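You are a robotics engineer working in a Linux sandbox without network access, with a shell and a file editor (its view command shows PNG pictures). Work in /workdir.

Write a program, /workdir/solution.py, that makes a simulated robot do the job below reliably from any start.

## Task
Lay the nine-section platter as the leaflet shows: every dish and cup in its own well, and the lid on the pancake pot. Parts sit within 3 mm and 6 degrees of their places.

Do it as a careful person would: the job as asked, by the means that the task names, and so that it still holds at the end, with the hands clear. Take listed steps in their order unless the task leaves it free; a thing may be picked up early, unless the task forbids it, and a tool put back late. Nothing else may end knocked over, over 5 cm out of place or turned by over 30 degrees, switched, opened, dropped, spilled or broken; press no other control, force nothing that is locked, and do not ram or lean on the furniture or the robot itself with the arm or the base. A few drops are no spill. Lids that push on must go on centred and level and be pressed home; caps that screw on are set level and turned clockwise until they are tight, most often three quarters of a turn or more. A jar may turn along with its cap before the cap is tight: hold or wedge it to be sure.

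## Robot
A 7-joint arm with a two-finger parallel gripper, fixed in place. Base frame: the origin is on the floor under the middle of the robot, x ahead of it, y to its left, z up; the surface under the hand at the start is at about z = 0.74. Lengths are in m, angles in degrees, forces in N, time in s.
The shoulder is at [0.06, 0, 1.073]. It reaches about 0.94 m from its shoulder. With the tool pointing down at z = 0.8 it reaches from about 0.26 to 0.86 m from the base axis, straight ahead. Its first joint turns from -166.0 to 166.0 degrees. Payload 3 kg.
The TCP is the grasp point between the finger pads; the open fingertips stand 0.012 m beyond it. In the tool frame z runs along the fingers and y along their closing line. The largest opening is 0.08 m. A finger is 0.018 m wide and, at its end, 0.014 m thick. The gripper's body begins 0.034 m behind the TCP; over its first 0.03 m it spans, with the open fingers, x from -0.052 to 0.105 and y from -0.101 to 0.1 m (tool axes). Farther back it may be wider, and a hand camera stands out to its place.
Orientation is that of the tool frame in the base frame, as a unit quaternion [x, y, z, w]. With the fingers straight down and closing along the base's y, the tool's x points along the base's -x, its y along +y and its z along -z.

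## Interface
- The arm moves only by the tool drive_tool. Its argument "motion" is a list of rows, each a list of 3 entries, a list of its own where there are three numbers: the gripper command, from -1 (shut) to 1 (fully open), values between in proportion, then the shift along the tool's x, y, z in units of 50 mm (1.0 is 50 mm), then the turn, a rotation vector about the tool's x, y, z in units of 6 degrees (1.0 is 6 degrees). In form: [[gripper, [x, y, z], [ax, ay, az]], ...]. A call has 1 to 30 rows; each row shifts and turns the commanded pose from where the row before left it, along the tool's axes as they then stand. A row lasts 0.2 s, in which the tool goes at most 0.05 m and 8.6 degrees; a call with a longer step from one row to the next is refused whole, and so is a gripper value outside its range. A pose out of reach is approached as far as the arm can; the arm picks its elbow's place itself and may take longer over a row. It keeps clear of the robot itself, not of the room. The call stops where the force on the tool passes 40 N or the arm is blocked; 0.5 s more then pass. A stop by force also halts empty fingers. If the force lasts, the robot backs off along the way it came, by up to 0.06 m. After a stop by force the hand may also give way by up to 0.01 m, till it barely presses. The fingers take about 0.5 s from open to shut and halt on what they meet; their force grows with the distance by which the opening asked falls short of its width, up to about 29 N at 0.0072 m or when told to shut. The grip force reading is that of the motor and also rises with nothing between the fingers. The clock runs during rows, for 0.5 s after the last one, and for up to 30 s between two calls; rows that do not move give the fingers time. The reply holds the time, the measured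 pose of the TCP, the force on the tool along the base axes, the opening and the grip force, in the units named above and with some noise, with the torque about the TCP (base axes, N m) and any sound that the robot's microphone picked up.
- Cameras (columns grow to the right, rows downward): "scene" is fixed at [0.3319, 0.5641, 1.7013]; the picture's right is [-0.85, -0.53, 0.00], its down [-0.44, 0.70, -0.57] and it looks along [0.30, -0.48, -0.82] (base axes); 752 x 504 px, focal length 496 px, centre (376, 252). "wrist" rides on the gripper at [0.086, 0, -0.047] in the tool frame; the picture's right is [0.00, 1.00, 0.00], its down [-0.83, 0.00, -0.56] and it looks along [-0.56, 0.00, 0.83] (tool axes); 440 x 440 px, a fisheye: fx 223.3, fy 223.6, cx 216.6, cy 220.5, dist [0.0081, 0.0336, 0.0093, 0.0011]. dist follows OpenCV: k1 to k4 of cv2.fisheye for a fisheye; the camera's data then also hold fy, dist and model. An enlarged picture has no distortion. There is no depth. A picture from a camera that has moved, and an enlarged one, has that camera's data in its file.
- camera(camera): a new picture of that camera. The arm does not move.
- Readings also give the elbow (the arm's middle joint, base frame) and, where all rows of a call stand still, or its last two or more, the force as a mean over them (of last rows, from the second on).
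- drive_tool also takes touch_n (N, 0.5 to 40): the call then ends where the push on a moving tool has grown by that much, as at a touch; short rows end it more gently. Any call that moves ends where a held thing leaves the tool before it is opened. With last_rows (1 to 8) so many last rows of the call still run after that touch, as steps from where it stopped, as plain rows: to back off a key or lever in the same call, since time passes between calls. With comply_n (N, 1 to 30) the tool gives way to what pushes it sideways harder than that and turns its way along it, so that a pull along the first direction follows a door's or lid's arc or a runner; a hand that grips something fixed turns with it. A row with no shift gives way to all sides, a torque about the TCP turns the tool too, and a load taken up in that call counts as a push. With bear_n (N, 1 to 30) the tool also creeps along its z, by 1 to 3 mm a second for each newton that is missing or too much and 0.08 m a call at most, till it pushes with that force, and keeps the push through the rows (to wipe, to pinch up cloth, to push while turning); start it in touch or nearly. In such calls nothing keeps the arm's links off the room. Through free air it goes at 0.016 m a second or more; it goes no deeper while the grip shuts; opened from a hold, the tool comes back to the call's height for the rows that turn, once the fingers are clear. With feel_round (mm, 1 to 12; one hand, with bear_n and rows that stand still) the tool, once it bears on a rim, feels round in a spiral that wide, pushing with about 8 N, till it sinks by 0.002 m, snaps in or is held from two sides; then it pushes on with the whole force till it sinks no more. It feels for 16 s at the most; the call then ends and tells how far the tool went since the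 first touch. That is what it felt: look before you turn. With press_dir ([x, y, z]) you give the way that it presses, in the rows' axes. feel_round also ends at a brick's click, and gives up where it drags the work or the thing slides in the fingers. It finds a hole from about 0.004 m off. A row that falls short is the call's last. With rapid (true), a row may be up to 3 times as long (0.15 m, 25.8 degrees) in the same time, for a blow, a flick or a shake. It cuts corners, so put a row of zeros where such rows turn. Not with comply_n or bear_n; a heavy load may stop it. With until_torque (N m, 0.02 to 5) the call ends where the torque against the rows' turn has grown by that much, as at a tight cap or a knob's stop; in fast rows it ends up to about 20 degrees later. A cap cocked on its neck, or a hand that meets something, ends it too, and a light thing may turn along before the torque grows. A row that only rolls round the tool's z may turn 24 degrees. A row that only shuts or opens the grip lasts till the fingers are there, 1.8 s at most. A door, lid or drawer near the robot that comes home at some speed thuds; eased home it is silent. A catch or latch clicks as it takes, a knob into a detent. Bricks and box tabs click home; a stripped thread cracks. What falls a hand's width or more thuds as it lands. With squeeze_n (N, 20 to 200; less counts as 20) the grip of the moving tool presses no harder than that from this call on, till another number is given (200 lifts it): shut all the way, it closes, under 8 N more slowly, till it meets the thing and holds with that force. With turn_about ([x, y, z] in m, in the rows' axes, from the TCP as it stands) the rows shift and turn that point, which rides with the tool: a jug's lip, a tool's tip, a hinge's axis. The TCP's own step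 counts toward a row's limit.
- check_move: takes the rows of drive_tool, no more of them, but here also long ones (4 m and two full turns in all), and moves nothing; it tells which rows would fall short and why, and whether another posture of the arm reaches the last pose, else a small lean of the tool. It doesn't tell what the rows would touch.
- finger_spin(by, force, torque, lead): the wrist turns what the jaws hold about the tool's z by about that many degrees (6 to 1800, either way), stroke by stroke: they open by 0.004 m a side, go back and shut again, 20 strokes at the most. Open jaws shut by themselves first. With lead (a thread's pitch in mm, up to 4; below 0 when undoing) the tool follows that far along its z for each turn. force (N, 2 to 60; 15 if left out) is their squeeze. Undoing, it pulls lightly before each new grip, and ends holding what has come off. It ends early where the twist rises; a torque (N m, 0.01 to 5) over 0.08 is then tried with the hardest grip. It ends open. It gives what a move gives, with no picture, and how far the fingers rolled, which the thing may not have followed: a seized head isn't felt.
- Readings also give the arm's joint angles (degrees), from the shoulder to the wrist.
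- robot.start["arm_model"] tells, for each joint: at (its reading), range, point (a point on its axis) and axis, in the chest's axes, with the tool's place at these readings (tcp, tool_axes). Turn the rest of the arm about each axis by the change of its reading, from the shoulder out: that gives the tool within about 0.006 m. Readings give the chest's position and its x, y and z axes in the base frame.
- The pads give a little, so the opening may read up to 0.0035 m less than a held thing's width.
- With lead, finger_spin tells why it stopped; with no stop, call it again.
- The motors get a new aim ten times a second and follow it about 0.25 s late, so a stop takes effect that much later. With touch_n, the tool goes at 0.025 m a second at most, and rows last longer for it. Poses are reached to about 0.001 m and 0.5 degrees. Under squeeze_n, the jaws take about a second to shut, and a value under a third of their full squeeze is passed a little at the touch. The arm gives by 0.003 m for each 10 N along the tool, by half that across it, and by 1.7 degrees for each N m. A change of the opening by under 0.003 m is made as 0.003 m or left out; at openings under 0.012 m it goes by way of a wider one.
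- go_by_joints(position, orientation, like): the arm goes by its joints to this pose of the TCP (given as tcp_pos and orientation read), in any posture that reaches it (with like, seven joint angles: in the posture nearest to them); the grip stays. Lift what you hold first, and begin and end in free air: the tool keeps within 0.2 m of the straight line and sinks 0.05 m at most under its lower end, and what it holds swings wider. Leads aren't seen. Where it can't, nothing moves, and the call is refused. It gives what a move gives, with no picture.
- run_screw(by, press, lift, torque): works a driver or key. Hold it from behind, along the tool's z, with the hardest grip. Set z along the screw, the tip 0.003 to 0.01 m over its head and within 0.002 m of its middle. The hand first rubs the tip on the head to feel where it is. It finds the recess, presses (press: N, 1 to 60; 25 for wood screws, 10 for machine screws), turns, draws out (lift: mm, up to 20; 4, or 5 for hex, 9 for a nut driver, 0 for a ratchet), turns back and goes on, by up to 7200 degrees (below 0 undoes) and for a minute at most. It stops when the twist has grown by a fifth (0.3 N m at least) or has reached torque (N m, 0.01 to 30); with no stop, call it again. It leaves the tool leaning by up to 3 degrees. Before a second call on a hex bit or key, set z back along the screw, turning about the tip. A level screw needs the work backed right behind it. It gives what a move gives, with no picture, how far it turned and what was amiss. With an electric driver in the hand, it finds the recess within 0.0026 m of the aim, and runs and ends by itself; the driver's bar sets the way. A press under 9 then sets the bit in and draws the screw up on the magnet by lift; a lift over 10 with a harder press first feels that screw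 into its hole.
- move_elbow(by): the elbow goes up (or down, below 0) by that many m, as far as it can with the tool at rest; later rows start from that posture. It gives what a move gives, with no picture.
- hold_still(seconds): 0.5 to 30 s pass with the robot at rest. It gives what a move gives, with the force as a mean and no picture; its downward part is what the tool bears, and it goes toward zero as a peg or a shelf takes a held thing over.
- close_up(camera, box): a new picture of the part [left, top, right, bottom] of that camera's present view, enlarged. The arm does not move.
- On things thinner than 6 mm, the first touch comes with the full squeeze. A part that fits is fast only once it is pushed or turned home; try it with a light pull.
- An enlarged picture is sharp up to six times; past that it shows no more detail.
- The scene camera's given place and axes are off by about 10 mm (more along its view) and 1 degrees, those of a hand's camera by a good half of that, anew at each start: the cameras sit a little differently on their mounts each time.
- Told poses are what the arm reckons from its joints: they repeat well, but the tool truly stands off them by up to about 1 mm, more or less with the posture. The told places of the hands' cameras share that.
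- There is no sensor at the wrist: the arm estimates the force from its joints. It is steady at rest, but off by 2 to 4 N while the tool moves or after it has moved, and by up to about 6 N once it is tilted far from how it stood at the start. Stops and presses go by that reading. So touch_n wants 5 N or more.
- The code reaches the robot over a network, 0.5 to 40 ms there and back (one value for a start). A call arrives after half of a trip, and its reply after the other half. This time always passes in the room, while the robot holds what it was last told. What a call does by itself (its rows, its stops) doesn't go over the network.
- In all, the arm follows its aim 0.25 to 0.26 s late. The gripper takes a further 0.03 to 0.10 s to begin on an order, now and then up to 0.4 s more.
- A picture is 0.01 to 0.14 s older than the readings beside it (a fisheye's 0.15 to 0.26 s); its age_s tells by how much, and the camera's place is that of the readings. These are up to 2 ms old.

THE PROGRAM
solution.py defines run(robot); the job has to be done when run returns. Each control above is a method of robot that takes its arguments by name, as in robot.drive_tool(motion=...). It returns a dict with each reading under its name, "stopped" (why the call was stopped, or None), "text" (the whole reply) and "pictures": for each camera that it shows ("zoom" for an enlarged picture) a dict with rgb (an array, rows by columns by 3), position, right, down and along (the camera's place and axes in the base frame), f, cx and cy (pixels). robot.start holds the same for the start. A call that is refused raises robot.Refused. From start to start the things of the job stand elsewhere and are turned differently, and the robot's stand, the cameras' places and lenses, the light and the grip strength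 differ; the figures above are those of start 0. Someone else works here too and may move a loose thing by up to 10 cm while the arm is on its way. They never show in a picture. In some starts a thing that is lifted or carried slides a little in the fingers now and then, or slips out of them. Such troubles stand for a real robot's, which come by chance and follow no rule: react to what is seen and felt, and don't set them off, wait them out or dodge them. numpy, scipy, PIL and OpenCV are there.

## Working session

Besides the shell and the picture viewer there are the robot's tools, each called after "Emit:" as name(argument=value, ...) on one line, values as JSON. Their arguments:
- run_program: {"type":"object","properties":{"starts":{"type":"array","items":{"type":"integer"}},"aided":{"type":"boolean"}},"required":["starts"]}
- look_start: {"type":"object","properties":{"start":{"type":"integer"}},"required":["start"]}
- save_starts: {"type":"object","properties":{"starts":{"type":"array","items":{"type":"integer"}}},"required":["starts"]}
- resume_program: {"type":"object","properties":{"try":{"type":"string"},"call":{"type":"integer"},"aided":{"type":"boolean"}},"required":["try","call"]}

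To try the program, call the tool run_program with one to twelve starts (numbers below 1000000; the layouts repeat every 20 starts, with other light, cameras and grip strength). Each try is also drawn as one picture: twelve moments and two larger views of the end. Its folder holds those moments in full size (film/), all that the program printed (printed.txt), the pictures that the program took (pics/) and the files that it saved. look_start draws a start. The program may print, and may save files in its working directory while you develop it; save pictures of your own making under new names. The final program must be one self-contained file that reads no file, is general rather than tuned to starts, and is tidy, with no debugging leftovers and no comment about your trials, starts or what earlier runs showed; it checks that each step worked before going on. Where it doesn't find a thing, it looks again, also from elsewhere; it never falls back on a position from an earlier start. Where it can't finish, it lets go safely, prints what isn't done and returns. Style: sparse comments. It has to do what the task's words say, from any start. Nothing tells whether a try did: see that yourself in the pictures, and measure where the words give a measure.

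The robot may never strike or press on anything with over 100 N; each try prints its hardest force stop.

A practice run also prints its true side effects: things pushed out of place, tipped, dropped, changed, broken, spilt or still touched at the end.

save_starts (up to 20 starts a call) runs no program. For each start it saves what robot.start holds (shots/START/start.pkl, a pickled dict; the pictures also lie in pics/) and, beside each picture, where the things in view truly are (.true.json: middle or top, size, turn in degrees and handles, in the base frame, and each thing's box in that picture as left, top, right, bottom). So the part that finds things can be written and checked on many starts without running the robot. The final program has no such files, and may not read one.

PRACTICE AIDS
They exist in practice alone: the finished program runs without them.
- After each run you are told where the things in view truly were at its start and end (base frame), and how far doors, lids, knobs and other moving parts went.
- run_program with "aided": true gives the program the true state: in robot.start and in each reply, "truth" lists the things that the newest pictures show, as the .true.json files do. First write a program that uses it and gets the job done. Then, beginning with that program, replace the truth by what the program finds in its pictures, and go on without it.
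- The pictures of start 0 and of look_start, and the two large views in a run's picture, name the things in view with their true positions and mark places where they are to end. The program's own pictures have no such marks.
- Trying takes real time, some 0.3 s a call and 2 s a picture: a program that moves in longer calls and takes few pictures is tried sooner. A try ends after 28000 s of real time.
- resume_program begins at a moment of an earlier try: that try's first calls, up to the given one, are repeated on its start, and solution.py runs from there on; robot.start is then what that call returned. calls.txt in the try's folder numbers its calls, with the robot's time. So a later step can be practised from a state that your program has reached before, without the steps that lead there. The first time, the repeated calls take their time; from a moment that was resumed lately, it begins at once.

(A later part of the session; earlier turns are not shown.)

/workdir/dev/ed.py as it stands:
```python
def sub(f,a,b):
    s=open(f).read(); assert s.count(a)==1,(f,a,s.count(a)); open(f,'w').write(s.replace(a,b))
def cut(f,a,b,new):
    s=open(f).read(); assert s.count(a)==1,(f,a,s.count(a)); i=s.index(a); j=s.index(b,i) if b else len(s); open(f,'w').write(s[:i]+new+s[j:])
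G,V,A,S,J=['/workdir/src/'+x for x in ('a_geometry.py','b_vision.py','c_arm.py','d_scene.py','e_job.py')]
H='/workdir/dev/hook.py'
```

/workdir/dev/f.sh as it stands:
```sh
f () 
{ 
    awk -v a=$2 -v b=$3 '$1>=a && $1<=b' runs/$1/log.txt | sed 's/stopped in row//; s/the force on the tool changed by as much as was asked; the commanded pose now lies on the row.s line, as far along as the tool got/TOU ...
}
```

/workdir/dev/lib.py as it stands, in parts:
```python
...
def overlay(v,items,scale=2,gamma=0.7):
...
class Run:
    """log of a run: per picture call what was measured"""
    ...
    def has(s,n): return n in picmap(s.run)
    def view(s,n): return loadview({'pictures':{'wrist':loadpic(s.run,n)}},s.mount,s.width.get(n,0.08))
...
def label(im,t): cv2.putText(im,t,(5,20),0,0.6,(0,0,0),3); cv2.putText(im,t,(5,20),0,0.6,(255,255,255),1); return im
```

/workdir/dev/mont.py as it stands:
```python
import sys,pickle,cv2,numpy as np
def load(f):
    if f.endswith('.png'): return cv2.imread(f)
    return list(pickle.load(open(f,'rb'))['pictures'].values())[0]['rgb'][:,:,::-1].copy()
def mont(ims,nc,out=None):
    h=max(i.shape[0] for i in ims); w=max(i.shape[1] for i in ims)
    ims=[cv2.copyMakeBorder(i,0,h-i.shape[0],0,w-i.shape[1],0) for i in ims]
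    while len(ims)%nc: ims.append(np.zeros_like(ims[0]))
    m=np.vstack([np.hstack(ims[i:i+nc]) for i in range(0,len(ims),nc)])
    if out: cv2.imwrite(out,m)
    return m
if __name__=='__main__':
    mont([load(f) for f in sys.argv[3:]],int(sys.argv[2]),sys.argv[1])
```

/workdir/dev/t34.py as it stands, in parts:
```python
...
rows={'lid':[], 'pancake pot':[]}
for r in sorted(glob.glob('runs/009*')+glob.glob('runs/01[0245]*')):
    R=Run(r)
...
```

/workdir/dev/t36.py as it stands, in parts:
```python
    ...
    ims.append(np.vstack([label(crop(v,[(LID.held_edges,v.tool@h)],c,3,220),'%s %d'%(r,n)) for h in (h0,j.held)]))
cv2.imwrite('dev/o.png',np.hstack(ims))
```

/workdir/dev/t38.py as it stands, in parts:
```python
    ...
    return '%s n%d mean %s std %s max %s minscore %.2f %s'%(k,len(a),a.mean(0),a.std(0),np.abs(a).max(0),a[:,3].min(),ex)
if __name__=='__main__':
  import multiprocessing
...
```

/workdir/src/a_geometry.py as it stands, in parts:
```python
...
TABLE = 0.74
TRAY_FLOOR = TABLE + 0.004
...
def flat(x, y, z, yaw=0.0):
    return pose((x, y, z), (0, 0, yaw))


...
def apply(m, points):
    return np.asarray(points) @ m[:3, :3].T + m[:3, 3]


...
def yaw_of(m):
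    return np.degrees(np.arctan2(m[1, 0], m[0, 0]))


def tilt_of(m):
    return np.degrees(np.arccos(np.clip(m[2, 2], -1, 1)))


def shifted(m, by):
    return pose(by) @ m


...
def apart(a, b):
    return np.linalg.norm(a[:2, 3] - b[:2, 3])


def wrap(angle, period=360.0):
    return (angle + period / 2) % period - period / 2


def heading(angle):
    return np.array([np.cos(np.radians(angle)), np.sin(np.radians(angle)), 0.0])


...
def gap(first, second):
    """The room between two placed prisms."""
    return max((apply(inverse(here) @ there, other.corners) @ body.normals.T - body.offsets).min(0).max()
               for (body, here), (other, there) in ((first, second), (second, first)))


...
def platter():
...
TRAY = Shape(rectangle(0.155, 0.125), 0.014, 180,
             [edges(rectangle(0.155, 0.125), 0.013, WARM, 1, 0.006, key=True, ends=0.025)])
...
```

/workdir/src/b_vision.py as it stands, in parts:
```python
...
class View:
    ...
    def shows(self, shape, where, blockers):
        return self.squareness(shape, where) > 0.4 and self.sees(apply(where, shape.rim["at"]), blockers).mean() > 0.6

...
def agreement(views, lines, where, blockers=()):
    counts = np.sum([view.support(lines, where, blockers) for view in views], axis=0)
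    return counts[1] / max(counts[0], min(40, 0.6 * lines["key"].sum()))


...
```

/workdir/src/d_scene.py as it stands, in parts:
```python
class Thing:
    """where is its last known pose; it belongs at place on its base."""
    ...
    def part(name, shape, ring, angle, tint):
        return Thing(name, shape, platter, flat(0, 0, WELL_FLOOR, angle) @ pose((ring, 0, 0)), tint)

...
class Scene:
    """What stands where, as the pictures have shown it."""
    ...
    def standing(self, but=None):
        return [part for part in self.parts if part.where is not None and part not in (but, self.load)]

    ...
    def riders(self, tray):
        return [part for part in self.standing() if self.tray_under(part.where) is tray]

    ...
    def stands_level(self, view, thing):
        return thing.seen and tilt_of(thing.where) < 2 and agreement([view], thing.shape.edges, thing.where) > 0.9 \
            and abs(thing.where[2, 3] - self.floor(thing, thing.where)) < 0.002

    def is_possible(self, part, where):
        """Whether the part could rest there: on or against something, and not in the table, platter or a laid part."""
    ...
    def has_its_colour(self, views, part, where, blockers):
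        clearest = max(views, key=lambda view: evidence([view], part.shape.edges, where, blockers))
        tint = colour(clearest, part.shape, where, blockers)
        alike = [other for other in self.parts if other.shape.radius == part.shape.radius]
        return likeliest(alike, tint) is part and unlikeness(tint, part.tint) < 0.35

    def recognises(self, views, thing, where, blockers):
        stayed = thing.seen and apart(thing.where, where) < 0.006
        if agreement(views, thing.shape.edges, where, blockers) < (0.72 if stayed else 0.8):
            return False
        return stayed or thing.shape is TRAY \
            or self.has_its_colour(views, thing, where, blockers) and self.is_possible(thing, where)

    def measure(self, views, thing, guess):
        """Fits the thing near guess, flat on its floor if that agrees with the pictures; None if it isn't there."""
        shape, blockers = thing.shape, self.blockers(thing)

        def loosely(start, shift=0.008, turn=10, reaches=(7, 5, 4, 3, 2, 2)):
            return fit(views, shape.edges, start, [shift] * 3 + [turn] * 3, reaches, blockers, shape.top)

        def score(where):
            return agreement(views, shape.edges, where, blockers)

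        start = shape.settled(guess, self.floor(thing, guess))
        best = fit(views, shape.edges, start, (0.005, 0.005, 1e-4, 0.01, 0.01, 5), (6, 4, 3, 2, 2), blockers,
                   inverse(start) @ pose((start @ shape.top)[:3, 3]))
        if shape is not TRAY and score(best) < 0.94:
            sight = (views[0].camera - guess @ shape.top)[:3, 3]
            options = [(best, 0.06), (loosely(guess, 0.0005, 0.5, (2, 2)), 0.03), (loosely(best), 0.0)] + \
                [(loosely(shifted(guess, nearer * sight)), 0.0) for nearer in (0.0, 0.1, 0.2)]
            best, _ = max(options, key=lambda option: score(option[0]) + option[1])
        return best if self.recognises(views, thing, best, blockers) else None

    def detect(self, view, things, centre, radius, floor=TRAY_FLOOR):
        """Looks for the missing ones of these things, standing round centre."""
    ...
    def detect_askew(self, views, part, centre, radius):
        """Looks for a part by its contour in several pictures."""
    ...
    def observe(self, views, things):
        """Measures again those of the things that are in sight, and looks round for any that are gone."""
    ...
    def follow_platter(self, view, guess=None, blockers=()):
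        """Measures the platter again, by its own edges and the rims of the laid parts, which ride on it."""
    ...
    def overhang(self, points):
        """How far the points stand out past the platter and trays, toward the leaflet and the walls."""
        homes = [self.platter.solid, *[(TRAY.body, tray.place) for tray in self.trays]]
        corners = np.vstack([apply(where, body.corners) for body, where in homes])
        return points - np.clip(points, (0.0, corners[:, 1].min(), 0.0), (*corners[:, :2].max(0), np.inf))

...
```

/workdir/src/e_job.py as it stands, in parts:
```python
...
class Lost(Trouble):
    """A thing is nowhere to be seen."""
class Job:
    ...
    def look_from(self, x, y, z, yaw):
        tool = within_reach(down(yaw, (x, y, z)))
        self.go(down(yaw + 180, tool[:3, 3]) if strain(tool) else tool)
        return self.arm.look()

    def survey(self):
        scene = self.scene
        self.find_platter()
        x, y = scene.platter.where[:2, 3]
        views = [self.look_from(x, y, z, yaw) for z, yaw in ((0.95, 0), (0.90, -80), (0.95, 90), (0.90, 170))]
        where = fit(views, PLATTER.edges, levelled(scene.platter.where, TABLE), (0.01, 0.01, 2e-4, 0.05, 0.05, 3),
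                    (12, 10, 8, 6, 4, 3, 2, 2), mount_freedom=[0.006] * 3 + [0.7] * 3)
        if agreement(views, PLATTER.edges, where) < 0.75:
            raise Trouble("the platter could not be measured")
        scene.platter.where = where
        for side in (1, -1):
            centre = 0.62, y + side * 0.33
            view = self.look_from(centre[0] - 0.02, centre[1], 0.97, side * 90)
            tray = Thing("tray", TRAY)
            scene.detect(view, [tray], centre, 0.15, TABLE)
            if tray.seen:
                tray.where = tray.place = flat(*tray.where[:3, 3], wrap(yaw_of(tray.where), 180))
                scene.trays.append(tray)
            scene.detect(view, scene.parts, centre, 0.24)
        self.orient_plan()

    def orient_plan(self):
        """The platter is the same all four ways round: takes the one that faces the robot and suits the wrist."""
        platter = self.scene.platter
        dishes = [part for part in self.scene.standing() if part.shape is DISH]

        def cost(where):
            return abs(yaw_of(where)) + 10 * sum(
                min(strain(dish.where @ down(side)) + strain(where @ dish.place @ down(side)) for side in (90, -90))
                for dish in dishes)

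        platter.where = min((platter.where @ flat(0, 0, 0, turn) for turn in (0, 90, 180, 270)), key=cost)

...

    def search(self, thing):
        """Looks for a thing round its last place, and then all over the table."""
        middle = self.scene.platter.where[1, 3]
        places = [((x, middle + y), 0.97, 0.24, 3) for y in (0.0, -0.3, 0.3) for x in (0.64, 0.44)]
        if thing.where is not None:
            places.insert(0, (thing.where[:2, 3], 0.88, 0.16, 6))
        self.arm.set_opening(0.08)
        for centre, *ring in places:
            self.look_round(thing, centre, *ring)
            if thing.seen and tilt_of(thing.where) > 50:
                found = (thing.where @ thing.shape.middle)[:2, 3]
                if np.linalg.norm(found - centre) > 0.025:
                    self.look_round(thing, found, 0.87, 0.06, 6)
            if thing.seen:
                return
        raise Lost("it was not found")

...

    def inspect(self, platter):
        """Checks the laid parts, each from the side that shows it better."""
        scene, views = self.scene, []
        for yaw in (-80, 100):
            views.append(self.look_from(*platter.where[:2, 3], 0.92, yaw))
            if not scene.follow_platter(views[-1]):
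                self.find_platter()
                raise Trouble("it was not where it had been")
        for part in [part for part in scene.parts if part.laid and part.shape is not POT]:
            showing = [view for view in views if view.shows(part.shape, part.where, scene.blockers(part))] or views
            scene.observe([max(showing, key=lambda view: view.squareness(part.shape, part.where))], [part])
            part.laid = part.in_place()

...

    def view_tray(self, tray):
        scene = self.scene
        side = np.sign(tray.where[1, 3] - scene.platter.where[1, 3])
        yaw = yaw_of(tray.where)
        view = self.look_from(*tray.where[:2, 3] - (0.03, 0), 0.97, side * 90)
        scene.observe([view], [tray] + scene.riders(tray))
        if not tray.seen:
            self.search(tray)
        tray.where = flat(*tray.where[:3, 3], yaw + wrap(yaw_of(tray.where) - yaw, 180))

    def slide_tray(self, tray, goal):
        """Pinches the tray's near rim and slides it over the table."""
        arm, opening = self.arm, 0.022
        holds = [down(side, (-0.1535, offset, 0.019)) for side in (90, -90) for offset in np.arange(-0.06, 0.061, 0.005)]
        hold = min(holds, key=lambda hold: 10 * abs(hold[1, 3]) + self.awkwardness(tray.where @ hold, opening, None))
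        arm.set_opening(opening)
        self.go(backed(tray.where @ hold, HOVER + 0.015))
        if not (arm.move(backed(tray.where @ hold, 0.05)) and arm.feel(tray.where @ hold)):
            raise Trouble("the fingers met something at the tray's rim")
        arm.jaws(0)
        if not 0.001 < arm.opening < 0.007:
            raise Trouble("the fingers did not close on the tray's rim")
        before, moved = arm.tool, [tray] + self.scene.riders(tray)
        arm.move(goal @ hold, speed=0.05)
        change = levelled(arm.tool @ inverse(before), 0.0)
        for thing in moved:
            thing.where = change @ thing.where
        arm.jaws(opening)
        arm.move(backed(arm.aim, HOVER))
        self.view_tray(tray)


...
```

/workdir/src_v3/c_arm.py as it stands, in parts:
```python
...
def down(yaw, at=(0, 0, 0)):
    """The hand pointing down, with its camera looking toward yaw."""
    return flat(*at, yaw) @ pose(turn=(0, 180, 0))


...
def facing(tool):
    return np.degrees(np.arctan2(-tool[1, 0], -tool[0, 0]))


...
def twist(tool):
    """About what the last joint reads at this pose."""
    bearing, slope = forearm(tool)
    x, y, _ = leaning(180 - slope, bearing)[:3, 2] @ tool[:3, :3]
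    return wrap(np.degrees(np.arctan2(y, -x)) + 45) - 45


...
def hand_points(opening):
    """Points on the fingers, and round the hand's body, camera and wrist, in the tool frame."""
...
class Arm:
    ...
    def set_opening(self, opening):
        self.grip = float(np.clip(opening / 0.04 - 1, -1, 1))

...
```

```bash
cd /workdir; grep -E "TROUBLE|ASKEW|ODD|SEARCH|SET_DOWN|UNWIND|SHORT|MAKE|INSPECT|SURVEY|FIND|TESTDROP|TRAY|40 N|blocked" runs/017_start12/log.txt | cut -c1-190
```

```text
  0    0.0 FIND_PLATTER
 14   32.8 SURVEY mount [-4.  -0.9  2.2] [-0.11  0.26  0.29] [608.2 75.4 740.0] y19.7 t0.0 ['beef dish'] 2
 14   32.8 PULL_TRAY tray
 77  158.8 SEARCH beef dish
 83  172.4 ASKEW beef dish False [529.7 116.1 774.5] y-151.9 t12.6   TRUE [ 740. -327.  759.] y2.0 t0 cpu 24
 89  210.2 ASKEW beef dish False [671.2 36.6 773.7] y27.5 t12.3   TRUE [ 740. -327.  759.] y2.0 t0 cpu 21
 95  244.1 ASKEW beef dish True [737.2 -326.8 742.7] y1.3 t5.5 mid [ 738.5 -327.5  757.6] a0.73 d9.8 TRUE [ 740. -327.  759.] y2.0 t0 cpu 23
189  427.7 TESTDROP row 11 of 17
190  433.6 TROUBLE it slipped out of the fingers
191  435.6 SEARCH bean paste cup
203  452.5 ASKEW bean paste cup True [542.9 -120.9 739.3] y-6.7 t1.6 mid [ 543.3 -121.1  756.3] a0.62 d11.0 TRUE [ 544. -121.  757.] y-18.0 t0 cpu 14
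228  512.6 TESTDROP row 10 of 30
229  518.2 TROUBLE it slipped out of the fingers
230  520.2 SEARCH pesto cup
242  546.1 ASKEW pesto cup True [471.7 196.4 773.6] y5.5 t179.0 mid [471.5 196.2 756.6] a0.78 d14.3 TRUE [472. 197. 757.] y-64.0 t180 cpu 12
254  576.5 ASKEW pesto cup True [472.1 196.7 773.5] y-9.9 t179.1 mid [472.  196.9 756.5] a0.73 d13.6 TRUE [472. 197. 757.] y-64.0 t180 cpu 5
256  584.3 PICK pesto cup ODD cost 40.9 w 34.0 open 52.0 pitch 170 slant 9 room 11.3 mid [472.  196.9 756.5] t179 TRUE [472. 197. 757.] y-64.0 t180
260  592.5 TROUBLE it is held askew and must be set down first
260  592.5 SET_DOWN
265  604.7 SEARCH pesto cup
278  640.6 ASKEW pesto cup True [602.9 360.3 760.2] y2.9 t89.7 mid [602.1 377.3 760.3] a0.46 d7.2 TRUE [602. 377. 761.] y-178.0 t90 cpu 12
281  662.7 PICK pesto cup ODD cost 21.8 w 34.0 open 52.0 pitch 80 slant 11 room 23.2 mid [602.1 377.3 760.3] t90 TRUE [602. 377. 761.] y-178.0 t90
285  670.9 TROUBLE it is held askew and must be set down first
285  670.9 SET_DOWN
290  683.2 SEARCH pesto cup
317  733.5 TESTDROP row 14 of 19
318  740.2 TROUBLE it slipped out of the fingers
319  742.1 SEARCH chilli paste cup
331  767.3 ASKEW chilli paste cup True [571.0 206.7 757.1] y19.4 t90.0 mid [565.4 222.7 757.1] a0.75 d13.2 TRUE [566. 222. 757.] y19.0 t90 cpu 11
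343  796.7 ASKEW chilli paste cup True [571.7 205.9 757.6] y19.6 t90.3 mid [565.9 221.9 757.5] a0.71 d12.3 TRUE [566. 222. 757.] y19.0 t90 cpu 4
346  811.0 PICK chilli paste cup ODD cost 26.1 w 34.0 open 40.0 pitch 80 slant 12 room 17.5 mid [565.9 221.9 757.5] t90 TRUE [566. 222. 757.] y19.0 t90
350  818.6 TROUBLE it is held askew and must be set down first
350  818.6 SET_DOWN
355  830.9 SEARCH chilli paste cup
382  882.4 TESTDROP row 12 of 17
383  888.6 TROUBLE it slipped out of the fingers
384  890.6 SEARCH mustard cup
396  909.6 ASKEW mustard cup True [704.8 -17.4 762.8] y0.3 t0.2 mid [704.8 -17.5 779.8] a0.77 d15.5 TRUE [705. -17. 780.] y-57.0 t0 cpu 13
420  962.2 TESTDROP row 3 of 19
421  966.3 TROUBLE it slipped out of the fingers
422  968.3 SEARCH pancake pot
449 1011.3 TESTDROP row 9 of 19
450 1016.4 TROUBLE it slipped out of the fingers
451 1018.6 SEARCH lid
463 1037.3 ASKEW lid True [545.8 225.1 739.6] y-0.1 t0.4 mid [545.8 225.2 755.1] a0.78 d14.6 TRUE [545. 225. 755.] y-23.0 t0 cpu 8
480 1071.5 INSPECT
484 1079.0 RETURN_TRAY tray
486 1082.7 SEARCH tray
513 1148.7    stop: stopped in row 4: the force on the tool passed its limit at 40 N (the readings are from after the stop); the commanded pose is now the measured one | F [-0.5, -0.4, 0.4] 
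514 1149.6 TROUBLE the fingers met something at the tray's rim
516 1153.5 RETURN_TRAY tray
518 1157.8 SEARCH tray
546 1226.2 TROUBLE the fingers met something at the tray's rim
548 1230.2 RETURN_TRAY tray
551 1239.9 SEARCH tray
579 1310.6 TROUBLE the fingers met something at the tray's rim
581 1314.7 RETURN_TRAY tray
584 1324.3 SEARCH tray
612 1393.5 TROUBLE the fingers met something at the tray's rim
614 1397.3 RETURN_TRAY tray
617 1407.0 SEARCH tray
645 1474.6 TROUBLE the fingers met something at the tray's rim
647 1478.6 RETURN_TRAY tray
649 1480.7 SEARCH tray
676 1553.0    stop: stopped in row 4: the force on the tool passed its limit at 40 N (the readings are from after the stop); the commanded pose is now the measured one | F [1.7, -0.4, 0.5] w
677 1553.9 TROUBLE the fingers met something at the tray's rim
679 1558.0 RETURN_TRAY tray
681 1562.3 SEARCH tray
709 1631.7 TROUBLE the fingers met something at the tray's rim
711 1635.5 RETURN_TRAY tray
714 1645.1 SEARCH tray
742 1714.7 TROUBLE the fingers met something at the tray's rim
744 1718.5 RETURN_TRAY tray
```

```bash
cd /workdir && . dev/f.sh; f 017_start12 10 30 190; grep -n "beef" runs/017_start12/log.txt | head -20 | cut -c1-200; echo; f 017_start12 484 518 200 | grep -v "   platter True"
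```

```text
 11   22.8  move True [600.  406.9 970. ] psi 90 tw -53 sl 0 err [-0.1 -0.7  0.6]  q4,34,40,94,-24,60,-39 w 0.0799
 12   22.8   measure tray [633.1 405.2 740.1] y-0.3 t0.0 was [632.0 406.9 740.0] y0.0 t0.0 a0.89  TRUE [633. 406. 747.] y-90.0 t0
 12   22.8   measure egg yolk dish [643.6 460.0 744.0] y179.3 t0.0 was [644.0 460.9 744.0] y180.0 t0.0 a0.97 c0.06 TRUE [643. 461. 759.] y180.0 t0
 12   22.8   measure pepper dish [642.7 348.9 743.0] y-0.6 t2.5 was [642.5 349.9 744.0] y0.0 t0.0 a0.99 c0.08 TRUE [643. 351. 759.] y0.0 t0
 12   22.8   measure cucumber dish [735.8 459.2 744.0] y-0.0 t0.2 was [735.5 459.4 744.0] y0.0 t0.0 a0.94 c0.05 TRUE [735. 461. 759.] y0.0 t0
 12   22.8   measure shrimp dish [734.8 349.6 744.0] y179.5 t0.0 was [735.5 349.9 744.0] y180.0 t0.0 a0.96 c0.04 TRUE [735. 351. 759.] y180.0 t0
 12   22.8   measure pesto cup [537.4 326.4 736.9] y-0.0 t2.7 was [537.5 325.9 744.0] y0.0 t0.0 a1.00 c0.15 TRUE [538. 326. 761.] y0.0 t0
 12   22.8   measure chilli paste cup [538.9 488.3 737.5] y0.1 t5.5 was [539.0 486.4 744.0] y0.0 t0.0 a1.00 c0.25 TRUE [538. 486. 761.] y0.0 t0
 12   22.8   measure lid [536.9 407.7 738.7] y0.0 t2.2 was [539.0 405.4 744.0] y0.0 t0.0 a1.00 c0.02 TRUE [538. 406. 759.] y0.0 t0
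 13   32.8  move True [ 600.  -253.1  970. ] psi -90 tw 65 sl 0 err [ 0.  -0.1 -0.4]  q-31,15,6,115,-2,51,66 w 0.0799
 14   32.8   measure tray [635.6 -275.1 740.1] y0.7 t0.0 was [635.0 -277.1 740.0] y0.0 t0.0 a0.98  
 14   32.8   measure mushroom dish [645.0 -219.9 743.9] y0.1 t0.1 was [645.5 -220.1 744.0] y0.0 t0.0 a0.87 c0.08 TRUE [ 644. -220.  759.] y2.0 t0
 14   32.8   measure carrot dish [646.6 -330.8 740.6] y0.9 t2.0 was [645.5 -329.6 744.0] y0.0 t0.0 a1.00 c0.13 TRUE [ 648. -329.  759.] y2.0 t0
 14   32.8   measure cabbage dish [736.9 -218.7 743.9] y-179.9 t0.0 was [737.0 -218.6 744.0] y180.0 t0.0 a0.83 c0.15 TRUE [ 736. -217.  759.] y182.0 t0
 14   32.8   measure mustard cup [540.6 -198.0 739.0] y0.1 t3.8 was [540.5 -196.1 744.0] y0.0 t0.0 a0.99 c0.04 TRUE [ 539. -198.  761.] y2.0 t0
 14   32.8   measure bean paste cup [541.6 -355.7 739.4] y-0.1 t7.7 was [542.0 -356.6 744.0] y0.0 t0.0 a1.00 c0.10 TRUE [ 543. -357.  761.] y2.0 t0
 14   32.8   measure pancake pot [540.9 -276.0 744.0] y-0.0 t0.0 was [540.5 -275.6 744.0] y0.0 t0.0 a0.98 c0.04 TRUE [ 541. -278.  764.] y2.0 t0
 14   32.8 SURVEY mount [-4.  -0.9  2.2] [-0.11  0.26  0.29] [608.2 75.4 740.0] y19.7 t0.0 ['beef dish'] 2
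 14   32.8 LAY cucumber dish
 14   32.8 PULL_TRAY tray
 15   42.2  move True [603.1 405.2 970. ] psi 90 tw -53 sl 0 err [-0.4  0.  -0.3]  q4,35,40,94,-25,61,-39 w 0.0799
 16   42.2   measure tray [633.0 405.4 740.1] y-0.4 t0.0 was [633.1 405.2 740.1] y-0.3 t0.0 a0.94  TRUE [633. 406. 747.] y-90.0 t0
 16   42.2   measure cucumber dish [735.9 459.1 744.0] y0.0 t0.5 was [735.8 459.2 744.0] y-0.0 t0.2 a0.94 c0.03 TRUE [735. 461. 759.] y0.0 t0
 16   42.2   measure egg yolk dish [643.5 460.0 744.0] y178.9 t0.0 was [643.6 460.0 744.0] y179.3 t0.0 a0.96 c0.06 TRUE [643. 461. 759.] y180.0 t0
 16   42.2   measure shrimp dish [734.6 349.5 744.0] y179.5 t0.0 was [734.8 349.6 744.0] y179.5 t0.0 a0.97 c0.05 TRUE [735. 351. 759.] y180.0 t0
 16   42.2   measure pepper dish [642.6 348.9 742.9] y-0.6 t2.5 was [642.7 348.9 743.0] y-0.6 t2.5 a0.99 c0.08 TRUE [643. 351. 759.] y0.0 t0
 16   42.2   measure pesto cup [537.3 326.5 736.9] y-0.0 t2.8 was [537.4 326.4 736.9] y-0.0 t2.7 a1.00 c0.14 TRUE [538. 326. 761.] y0.0 t0
 16   42.2   measure chilli paste cup [538.8 488.3 737.5] y0.1 t5.6 was [538.9 488.3 737.5] y0.1 t5.5 a0.98 c0.27 TRUE [538. 486. 761.] y0.0 t0
 16   42.2   measure lid [536.9 407.8 738.7] y0.0 t2.1 was [536.9 407.7 738.7] y0.0 t2.2 a1.00 c0.01 TRUE [538. 406. 759.] y0.0 t0
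 17   44.9  move True [479.4 386.4 849.1] psi 90 tw -47 sl 0 err [ 0.2 -0.3 -0.1]  q3,30,39,122,-31,38,-26 w 0.0221
 18   46.6  move True [479.4 386.4 809.1] psi 90 tw -47 sl 0 err [0.4 0.4 0.2]  q6,35,35,120,-35,35,-23 w 0.0221
 19   49.5  move True [479.4 386.4 759.1] psi 90 tw -47 sl 0 err [-0.7 -0.2 -0.5] {'touch_n': 6.0} q10,41,30,118,-40,31,-20 w 0.0221
 21   53.4  move True [409.4 386.9 759.1] psi 90 tw -42 sl 0 err [ 0.4 -0.6 -0.4]  q14,36,29,128,-42,25,-12 w 0.0027
 23   56.6  move True [409.6 386.5 833.8] psi 89 tw -42 sl 0 err [-0.2  0.4 -0.5]  q6,26,39,132,-32,32,-20 w 0.0219
 24   58.9  move True [535.2 405.7 970. ] psi 90 tw -50 sl 0 err [0.4 0.2 0.2]  q0,26,45,108,-22,55,-35 w 0.0219
 25   58.9   measure tray [564.2 403.1 740.1] y-1.1 t0.0 was [565.2 405.7 740.1] y-0.7 t0.0 a0.93  TRUE [564. 404. 747.] y-91.0 t0
 25   58.9   measure cucumber dish [668.2 455.6 744.0] y-0.6 t0.0 was [668.4 458.8 744.0] y-0.3 t0.5 a0.83 c0.04 TRUE [667. 458. 759.] y-1.0 t0
 25   58.9   measure egg yolk dish [576.2 460.1 739.5] y178.4 t0.1 was [576.0 460.2 744.0] y178.6 t0.0 a1.00 c0.09 TRUE [575. 459. 759.] y179.0 t0
 25   58.9   measure shrimp dish [664.9 345.9 744.0] y178.8 t0.0 was [666.5 349.2 744.0] y179.2 t0.0 a0.96 c0.06 TRUE [665. 348. 759.] y179.0 t0
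 25   58.9   measure pepper dish [573.2 346.0 743.2] y-1.5 t3.4 was [574.5 349.1 742.9] y-0.9 t2.5 a0.97 c0.07 TRUE [573. 349. 759.] y-1.0 t0
 25   58.9   measure pesto cup [466.2 326.0 735.4] y-0.3 t2.2 was [469.0 327.3 736.9] y-0.3 t2.8 a1.00 c0.12 TRUE [468. 325. 761.] y-1.0 t0
 25   58.9   measure chilli paste cup [469.3 491.6 731.8] y-0.2 t4.4 was [471.5 489.1 737.5] y-0.2 t5.6 a1.00 c0.24 TRUE [470. 485. 761.] y-1.0 t0
 25   58.9   measure lid [468.2 407.2 738.5] y-0.3 t2.0 was [469.1 408.6 738.7] y-0.3 t2.1 a0.99 c0.03 TRUE [469. 405. 759.] y-1.0 t0
 26   61.9  move True [668.2 455.6 846.5] psi 89 tw -53 sl 0 err [-0.2 -0.1 -0.4]  q17,59,32,67,-32,62,-39 w 0.0732
 27   61.9   measure cucumber dish [666.6 456.6 744.0] y-1.2 t0.0 was [668.2 455.6 744.0] y-0.6 t0.0 a1.00 c0.04 TRUE [667. 458. 759.] y-1.0 t0
 27   61.9   measure egg yolk dish [574.4 458.4 744.0] y178.9 t0.0 was [576.2 460.1 739.5] y178.4 t0.1 a0.99 c0.05 TRUE [575. 459. 759.] y179.0 t0
 27   61.9   measure shrimp dish [664.5 346.5 744.0] y178.9 t0.0 was [664.9 345.9 744.0] y178.8 t0.0 a1.00 c0.01 TRUE [665. 348. 759.] y179.0 t0
 27   61.9 PICK cucumber dish plain cost 0.5 w 55.0 open 73.0 pitch -0 slant 0 room 6.5 mid [666.6 456.6 759. ] t0 TRUE [667. 458. 759.] y-1.0 t0
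 28   63.1  move True [666.6 456.6 826.5] psi 89 tw -52 sl 0 err [ 0.2 -0.4 -0.4]  q17,61,32,67,-32,60,-38 w 0.0732
 29   66.2  move True [666.6 456.6 771.5] psi 89 tw -52 sl 0 err [-0.  -0.2 -0.2] {'touch_n': 6.0} q18,67,30,64,-33,57,-38 w 0.0732
24: 14   32.8 SURVEY mount [-4.  -0.9  2.2] [-0.11  0.26  0.29] [608.2 75.4 740.0] y19.7 t0.0 ['beef dish'] 2
126: 77  158.8 LAY beef dish
127: 77  158.8 SEARCH beef dish
130: 79  162.6   measure beef dish [529.7 116.1 774.5] y-151.9 t12.6 was [490.0 132.8 744.0] y-150.0 t0.0 a0.86 c0.11 TRUE [ 740. -327.  759.] y2.0 t0
135: 83  172.4 ASKEW beef dish False [529.7 116.1 774.5] y-151.9 t12.6   TRUE [ 740. -327.  759.] y2.0 t0 cpu 24
138: 85  198.7   measure beef dish [671.2 36.6 773.7] y27.5 t12.3 was [677.0 36.8 770.0] y30.0 t0.0 a0.85 c0.13 TRUE [ 740. -327.  759.] y2.0 t0
143: 89  210.2 ASKEW beef dish False [671.2 36.6 773.7] y27.5 t12.3   TRUE [ 740. -327.  759.] y2.0 t0 cpu 21
146: 91  234.6   measure beef dish [739.4 -327.7 744.0] y1.2 t0.0 was [739.0 -327.7 744.0] y0.0 t0.0 a0.87 c0.08 TRUE [ 740. -327.  759.] y2.0 t0
156: 95  244.1 ASKEW beef dish True [737.2 -326.8 742.7] y1.3 t5.5 mid [ 738.5 -327.5  757.6] a0.73 d9.8 TRUE [ 740. -327.  759.] y2.0 t0 cpu 23
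158: 97  270.8   measure beef dish [739.8 -326.0 744.0] y1.3 t0.0 was [737.2 -326.8 742.7] y1.3 t5.5 a1.00 c0.08 TRUE [ 740. -327.  759.] y2.0 t0
160: 97  270.8 PICK beef dish plain cost 2.3 w 55.0 open 73.0 pitch -0 slant 0 room 6.4 mid [ 739.8 -326.   759. ] t0 TRUE [ 740. -327.  759.] y2.0 t0
165:102  278.9 PUT beef dish
176:109  297.8 RELEASE beef dish off [0.2 0.0 0.3] y0.2 t0.4 open 0.065
179:112  301.0   measure beef dish [582.7 145.2 750.2] y109.1 t0.0 was [581.8 145.2 750.3] y109.6 t0.0 a0.98 c0.00 TRUE [583. 146. 765.] y110.0 t0
692:484 1079.0   measure beef dish [583.6 146.4 749.8] y109.3 t0.0 was [583.6 145.6 749.8] y109.2 t0.2 a0.97 c0.13 TRUE [583. 146. 765.] y110.0 t0
746:518 1157.8   measure beef dish [583.9 145.9 748.4] y109.4 t0.0 was [585.8 143.9 748.4] y109.2 t0.1 a0.98 c0.17 TRUE [583. 146. 765.] y110.0 t0
797:551 1239.9   measure beef dish [584.0 145.9 749.5] y109.3 t0.0 was [583.9 145.3 749.5] y109.2 t0.1 a0.96 c0.17 TRUE [583. 146. 765.] y110.0 t0
845:584 1324.3   measure beef dish [584.0 145.9 749.1] y109.3 t0.0 was [584.8 147.5 749.1] y109.5 t0.3 a0.97 c0.16 TRUE [583. 146. 765.] y110.0 t0
893:617 1407.0   measure beef dish [583.4 145.5 751.6] y109.3 t0.0 was [583.6 144.6 751.6] y109.2 t0.3 a0.80 c0.17 TRUE [583. 146. 765.] y110.0 t0
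940:649 1480.7   measure beef dish None was [583.6 144.7 752.1] y109.2 t0.1 a0.62 c0.15 TRUE [583. 146. 765.] y110.0 t0

484 1079.0   measure cucumber dish [639.5 143.4 749.8] y65.3 t0.0 was [640.6 142.6 749.8] y65.0 t0.1 a0.99 c0.11 TRUE [639. 143. 765.] y66.0 t0
484 1079.0   measure carrot dish [679.1 101.1 749.7] y19.6 t0.0 was [678.7 100.5 749.7] y19.5 t0.2 a0.95 c0.12 TRUE [679. 101. 765.] y20.0 t0
484 1079.0   measure egg yolk dish [541.2 108.1 749.8] y154.5 t0.0 was [541.3 107.0 749.8] y154.9 t0.1 a0.92 c0.04 TRUE [541. 107. 765.] y155.0 t0
484 1079.0   measure beef dish [583.6 146.4 749.8] y109.3 t0.0 was [583.6 145.6 749.8] y109.2 t0.2 a0.97 c0.13 TRUE [583. 146. 765.] y110.0 t0
484 1079.0   measure shrimp dish [575.9 8.1 749.7] y-115.5 t0.0 was [576.3 8.3 749.7] y-115.5 t0.1 a0.98 c0.03 TRUE [576.   8. 765.] y245.0 t0
484 1079.0   measure cabbage dish [537.1 49.8 749.8] y-160.8 t0.0 was [537.6 50.2 749.8] y-161.1 t0.1 a0.93 c0.08 TRUE [537.  50. 765.] y200.0 t0
484 1079.0   measure pepper dish [676.9 43.6 749.7] y-25.4 t0.0 was [676.8 43.6 749.7] y-25.2 t0.2 a0.98 c0.09 TRUE [677.  45. 765.] y-25.0 t0
484 1079.0   measure mushroom dish [633.4 5.2 749.7] y-69.8 t0.0 was [633.2 5.1 749.7] y-70.1 t0.3 a0.99 c0.06 TRUE [634.   6. 765.] y-70.0 t0
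484 1079.0   measure bean paste cup [547.5 -51.6 749.7] y169.4 t0.0 was [547.7 -51.2 749.7] y169.4 t0.3 a0.89 c0.05 TRUE [548. -51. 767.] y143.0 t0
484 1079.0   measure pesto cup [481.7 136.4 749.9] y64.7 t0.0 was [481.6 135.3 749.9] y64.7 t0.2 a0.89 c0.05 TRUE [481. 135. 767.] y30.0 t0
484 1079.0   measure chilli paste cup [667.9 201.9 749.8] y-24.9 t0.0 was [668.2 201.1 749.8] y-24.9 t0.3 a0.88 c0.08 TRUE [667. 202. 767.] y-91.0 t0
484 1079.0   measure mustard cup [734.3 15.1 749.7] y-100.6 t0.0 was [734.2 15.3 749.7] y-100.6 t0.3 a0.93 c0.05 TRUE [735.  17. 767.] y157.0 t0
484 1079.0   measure lid [608.1 77.3 782.8] y-175.3 t0.0 was [608.5 76.2 782.8] y-175.3 t0.2 a0.88 c0.16 TRUE [608.  77. 798.] y-33.0 t0
484 1079.0 RETURN_TRAY tray
485 1082.7  move True [534.2 403.1 970. ] psi 90 tw -50 sl 0 err [ 0.2  0.3 -0.8]  q36,19,4,108,-2,53,-48 w 0.0278
486 1082.7   measure tray None was [564.2 403.1 740.1] y-1.1 t0.0 a0.66  TRUE [564. 404. 747.] y-91.0 t0
486 1082.7 SEARCH tray
487 1088.6  move True [597.6 429.6 880. ] psi -132 tw -189 sl 0 err [ 1.1 -0.3  0.2]  q19,40,24,93,-19,51,-178 w 0.0799
489 1093.1  move True [613.6 395.3 880. ] psi 171 tw -136 sl 0 err [ 0.8 -0.1  0.1]  q24,36,13,96,-10,49,-130 w 0.0799
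491 1097.6  move True [584.5 357.4 880. ] psi 114 tw -80 sl 0 err [-0.4  0.5 -0.1]  q31,29,4,108,-2,43,-78 w 0.0799
492 1097.6   platter False [606.8 72.1 739.6] y19.9 t0.0 n0 a0.00 TRUE [608.  75. 751.] y-70.0 t0
493 1102.1  move True [537.  361.1 880. ] psi 57 tw -20 sl 0 err [-0.7 -0.2 -0.4]  q43,23,-6,117,4,39,-22 w 0.0799
494 1102.1   platter False [606.8 72.1 739.6] y19.9 t0.0 n5 a0.96 TRUE [608.  75. 751.] y-70.0 t0
495 1106.6  move True [514.2 403.  880. ] psi 0 tw 42 sl 0 err [0.7 0.2 0. ]  q55,26,-14,114,9,41,36 w 0.0799
497 1111.2  move True [536.9 422.9 880. ] psi -57 tw 99 sl 0 err [-0.4 -0.3 -0.1]  q64,32,-24,107,18,45,87 w 0.0799
499 1115.9  move True [590.6  82.8 970. ] psi -9 tw 17 sl 0 err [-0.6  0.4  1. ]  q40,6,-31,128,4,47,14 w 0.0799
501 1121.9  move True [636.8  25.3 970. ] psi 86 tw -84 sl 0 err [ 0.5 -0.2  1.1]  q28,13,-26,119,7,50,-89 w 0.0799
503 1128.1  move True [681.5  76.4 970. ] psi -179 tw -174 sl 0 err [-0.7 -0.1  0.6]  q19,20,-13,108,5,53,-177 w 0.0799
505 1132.4  move True [482.   48.1 970. ] psi 147 tw -141 sl 0 err [-0.7  0.1  0.2]  q19,-13,-13,149,-4,43,-137 w 0.0799
506 1132.4   measure tray [611.1 53.6 740.0] y109.6 t0.0 was [614.0 51.2 744.0] y108.0 t0.0 a0.77  
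507 1137.4  move True [409.3  35.8 970. ] psi 52 tw -46 sl 0 err [ 1.1 -0.5 -0.1]  q7,-26,-1,162,-1,44,-46 w 0.0799
509 1141.4  move True [403.3 109.2 970. ] psi -43 tw 60 sl 0 err [-0.2 -0.8 -0.4]  q-4,-26,23,160,14,46,50 w 0.0799
511 1144.6  move True [559.7 198.2 849. ] psi 20 tw 2 sl 0 err [-0.5  0.7  0.1]  q-3,21,23,130,-16,32,13 w 0.0224
512 1146.5  move True [559.7 198.2 809. ] psi 20 tw 2 sl 0 err [-0.3  0.2  0.7]  q0,27,20,129,-19,28,15 w 0.0224
513 1148.7    stop:  4: the force on the tool passed its limit at 40 N (the readings are from after the stop); the commanded pose is now the measured one | F [-0.5, -0.4, 0.4] w 0.0224 | 
513 1148.7  move False [559.7 198.2 759. ] psi 20 tw 2 sl 0 err [ 0.1 -0.2 16.1] {'touch_n': 6.0} q1,32,18,127,-24,24,18 w 0.0224
514 1149.6    stop: touch | F [-1.2, 0.3, 0.6] w 0.0224 | 
514 1149.6  move False [559.7 198.2 759. ] psi 20 tw 2 sl 0 err [ 0.  -0.2 16.1] {'touch_n': 6.0} q1,32,18,127,-23,24,18 w 0.0224
514 1149.6 TROUBLE the fingers met something at the tray's rim
514 1149.6 LET_GO
516 1153.5  move True [559.6 198.3 880. ] psi 20 tw 2 sl 0 err [0.4 0.3 0.3]  q-5,17,26,130,-13,36,11 w 0.0224
516 1153.5 RETURN_TRAY tray
517 1157.8  move True [581.1  53.6 970. ] psi -90 tw 96 sl 0 err [ 0.4  0.4 -0.4]  q-5,4,11,130,-1,46,96 w 0.0224
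518 1157.8   measure tray None was [611.1 53.6 740.0] y-70.4 t0.0 a0.02  
518 1157.8   measure cucumber dish [640.3 143.1 748.3] y65.3 t0.0 was [641.8 140.9 748.3] y65.2 t0.1 a0.99 c0.15 TRUE [639. 143. 765.] y66.0 t0
518 1157.8   measure carrot dish [680.1 100.3 748.2] y19.7 t0.0 was [681.3 98.4 748.2] y19.5 t0.1 a0.97 c0.19 TRUE [679. 101. 765.] y20.0 t0
518 1157.8   measure egg yolk dish [541.3 107.4 748.5] y154.6 t0.0 was [543.4 105.7 748.5] y154.5 t0.1 a0.95 c0.06 TRUE [541. 107. 765.] y155.0 t0
518 1157.8   measure beef dish [583.9 145.9 748.4] y109.4 t0.0 was [585.8 143.9 748.4] y109.2 t0.1 a0.98 c0.17 TRUE [583. 146. 765.] y110.0 t0
518 1157.8   measure shrimp dish [575.9 8.0 748.4] y-115.5 t0.0 was [578.0 5.6 748.4] y-115.6 t0.1 a0.95 c0.09 TRUE [576.   8. 765.] y245.0 t0
518 1157.8   measure cabbage dish [537.0 49.9 748.5] y-160.7 t0.0 was [539.3 47.4 748.5] y-160.9 t0.1 a0.80 c0.18 TRUE [537.  50. 765.] y200.0 t0
518 1157.8   measure pepper dish [677.8 43.5 748.2] y-24.7 t0.0 was [679.0 41.0 748.2] y-25.4 t0.1 a0.83 c0.11 TRUE [677.  45. 765.] y-25.0 t0
518 1157.8   measure mushroom dish None was [635.4 2.6 748.3] y-69.9 t0.1 a0.47 c0.15 TRUE [634.   6. 765.] y-70.0 t0
518 1157.8   measure bean paste cup None was [549.5 -54.0 748.4] y169.4 t0.1 a0.35 c0.13 TRUE [548. -51. 767.] y143.0 t0
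518 1157.8   measure pesto cup [481.5 135.5 748.6] y64.6 t0.0 was [483.9 134.1 748.6] y64.6 t0.1 a0.83 c0.08 TRUE [481. 135. 767.] y30.0 t0
518 1157.8   measure chilli paste cup [668.6 201.7 748.3] y-25.0 t0.0 was [670.3 199.3 748.3] y-25.0 t0.1 a0.90 c0.10 TRUE [667. 202. 767.] y-91.0 t0
518 1157.8   measure mustard cup None was [736.4 12.4 748.1] y-100.7 t0.1 a0.48 c0.11 TRUE [735.  17. 767.] y157.0 t0
518 1157.8   measure lid [608.6 76.4 781.4] y-175.4 t0.0 was [610.3 74.8 781.4] y-175.4 t0.1 a0.88 c0.17 TRUE [608.  77. 798.] y-33.0 t0
518 1157.8 SEARCH tray
```

```bash
cd /workdir && cat > dev/t39.py <<'E'
from lib import *
def trays():
    out=[]
    for r in sorted(glob.glob('runs/009*')+glob.glob('runs/01[024-9]*')+glob.glob('runs/02*')):
        R=Run(r)
        for n,evs in R.ev.items():
            for e in evs:
                if e[0]=='measure' and e[1]=='tray' and R.has(n) and not (r.endswith('017_start12') and n>486): out.append((r[5:].replace('_start','s'),n,R.view(n),e[2]))
    return out
if __name__=='__main__':
    T=trays(); sc=[(agreement([v],TRAY.edges,w),i) for i,(r,n,v,w) in enumerate(T)]; sc.sort()
    print(len(T),np.percentile([s for s,i in sc],[0,5,25,50]))
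    ims=[label(overlay(T[i][2],[(TRAY.edges,T[i][3])],1.4,1),'%s %d %.2f'%(*T[i][:2],s)) for s,i in sc[:6]]
    cv2.imwrite('dev/o.png',np.vstack([np.hstack([i[:450] for i in ims[:3]]),np.hstack([i[:450] for i in ims[3:]])]))
E
OMP_NUM_THREADS=1 python3 dev/t39.py
```

```text
216 [0.69 0.91 0.97 0.99]
```

View /workdir/dev/o.png

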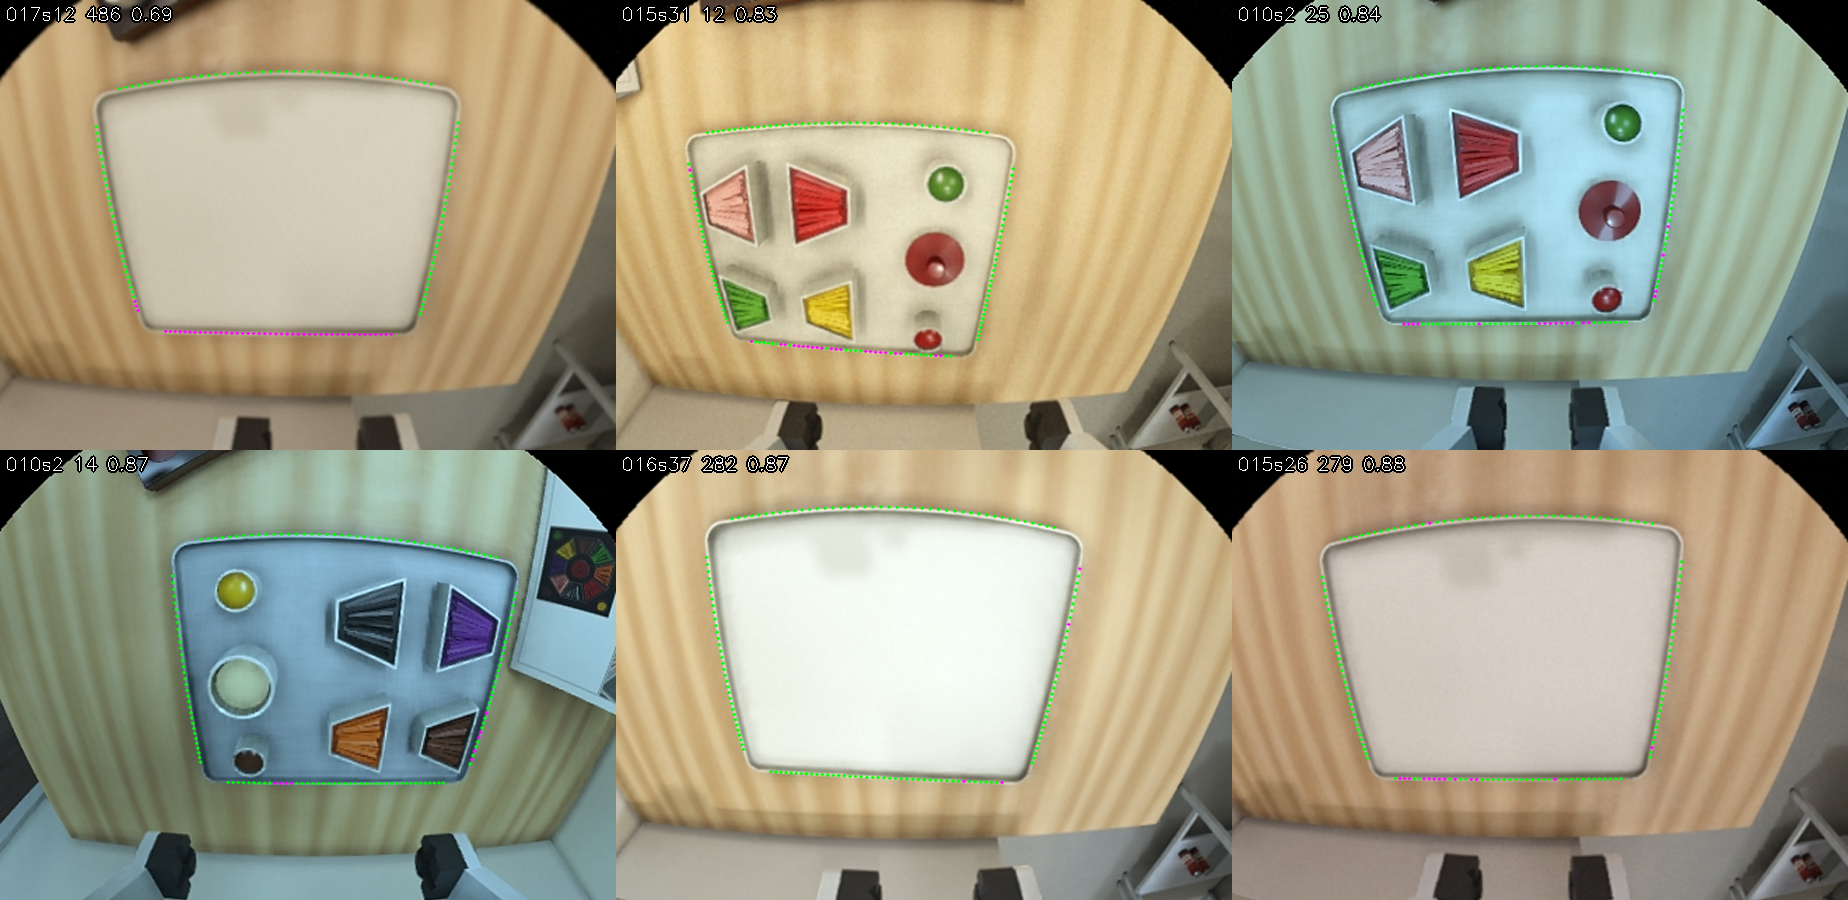

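```bash
cd /workdir && cat > dev/e11.py <<'E'
from ed import *
cut(S,'    def recognises(','    def measure(','''    def recognises(self, views, thing, where, blockers):
        score = agreement(views, thing.shape.edges, where, blockers)
        if thing.shape is TRAY:
            others = [self.platter] + [tray for tray in self.trays if tray is not thing]
            return score > 0.62 and all(gap((TRAY.body, where), other.solid) > -0.02 for other in others)
        if thing.seen and apart(thing.where, where) < 0.006:
            return score > 0.72
        return score > 0.8 and self.has_its_colour(views, thing, where, blockers) and self.is_possible(thing, where)

''')
cut(J,'''        scene.platter.where = where
        for side in (1, -1):''','    def orient_plan','''        scene.platter.where = where
        self.find_parts()
        self.orient_plan()

    def find_parts(self):
        """Looks at the trays to either side of the platter, and again from elsewhere while anything is missing."""
        scene = self.scene
        trays = {side: Thing("tray", TRAY) for side in (1, -1)}
        for bearing, (side, tray) in itertools.product((90, 0, 170), trays.items()):
            if not all(thing.seen for thing in (tray, *scene.parts)):
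                centre = 0.62, scene.platter.where[1, 3] + side * 0.33
                view = self.look_from(centre[0] - 0.02, centre[1], 0.97, side * bearing)
                scene.detect(view, [tray], centre, 0.15, TABLE)
                if tray.seen and tray not in scene.trays:
                    tray.where = tray.place = flat(*tray.where[:3, 3], wrap(yaw_of(tray.where), 180))
                    scene.trays.append(tray)
                scene.detect(view, scene.parts, centre, 0.24)

''')
cut(J,'    def search(self','    def inspect(','''    def search(self, part):
        """Looks for a part round its last place, and then all over the table."""
        middle = self.scene.platter.where[1, 3]
        places = [((x, middle + y), 0.97, 0.24, 3) for y in (0.0, -0.3, 0.3) for x in (0.64, 0.44)]
        if part.where is not None:
            places.insert(0, (part.where[:2, 3], 0.88, 0.16, 6))
        self.arm.set_opening(0.08)
        for centre, *ring in places:
            self.look_round(part, centre, *ring)
            if part.seen and tilt_of(part.where) > 50:
                found = (part.where @ part.shape.middle)[:2, 3]
                if np.linalg.norm(found - centre) > 0.025:
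                    self.look_round(part, found, 0.87, 0.06, 6)
            if part.seen:
                return
        raise Lost("it was not found")

    def look_round(self, part, centre, z, radius, count):
        """Looks at a place from all sides, unless the part is soon seen standing level."""
        scene, views = self.scene, []
        ahead = facing(self.arm.tool) + twist(self.arm.tool)
        yaws = ahead + 45 + (np.arange(count) - (count - 1) / 2) * 285 / max(count - 1, 3)
        for yaw in yaws if twist(self.arm.tool) > -45 else yaws[::-1]:
            tool = down(yaw, np.r_[centre, z] - 0.05 * heading(yaw))
            beyond = scene.overhang(apply(tool, hand_points(0.08)))
            views.append(self.look_from(*tool[:3, 3] - beyond.max(0) - beyond.min(0), yaw))
            if apart(views[-1].camera, scene.platter.where) < 0.2:
                scene.follow_platter(views[-1])
            for floor in (TRAY_FLOOR, 0.77):
                scene.detect(views[-1], [part], centre, radius, floor)
            if scene.stands_level(views[-1], part):
                return
        scene.observe(views, [other for other in scene.standing(part)
                              if not other.laid and np.linalg.norm(other.where[:2, 3] - centre) < radius])
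        scene.detect_askew(views, part, centre, radius)

''')
cut(J,'    def view_tray(','    def slide_tray(','''    def view_tray(self, tray):
        scene, yaw = self.scene, yaw_of(tray.where)
        side = np.sign(tray.where[1, 3] - scene.platter.where[1, 3])
        for bearing in (90, 0, 170, -90):
            view = self.look_from(*tray.where[:2, 3] - (0.03, 0), 0.97, side * bearing)
            scene.observe([view], [tray] + scene.riders(tray))
            if tray.seen:
                tray.where = flat(*tray.where[:3, 3], yaw + wrap(yaw_of(tray.where) - yaw, 180))
                return
        raise Lost("the tray was not found")

''')
E
cd dev && python3 e11.py && cd .. && cat > dev/t40.py <<'E'
from t39 import *
T=trays(); rng=np.random.default_rng(0); bad=0
for r,n,v,w in T[::3]+[t for t in T if t[0]=='017s12']:
    sc=Scene(); sc.platter.where=flat(5,5,TABLE); t=Thing('tray',TRAY); sc.trays=[t]
    for k in range(2):
        a=rng.choice([0,90,180,270])+yaw_of(w)+rng.normal()*5; t.where=shifted(w,rng.uniform(0.01,0.1)*heading(a)); t.seen=True
        if not v.shows(TRAY,t.where,[]): continue
        g=t.where; sc.observe([v],[t]); e=apart(t.where,w)
        if not t.seen or e>0.004: print(r,n,t.seen,'%.1f'%(e*1000),'%.1f'%(apart(g,w)*1000),agreement([v],TRAY.edges,t.where))
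E
time OMP_NUM_THREADS=1 python3 dev/t40.py
```

```text
real	1m36.252s
user	1m35.516s
sys	0m0.724s
```

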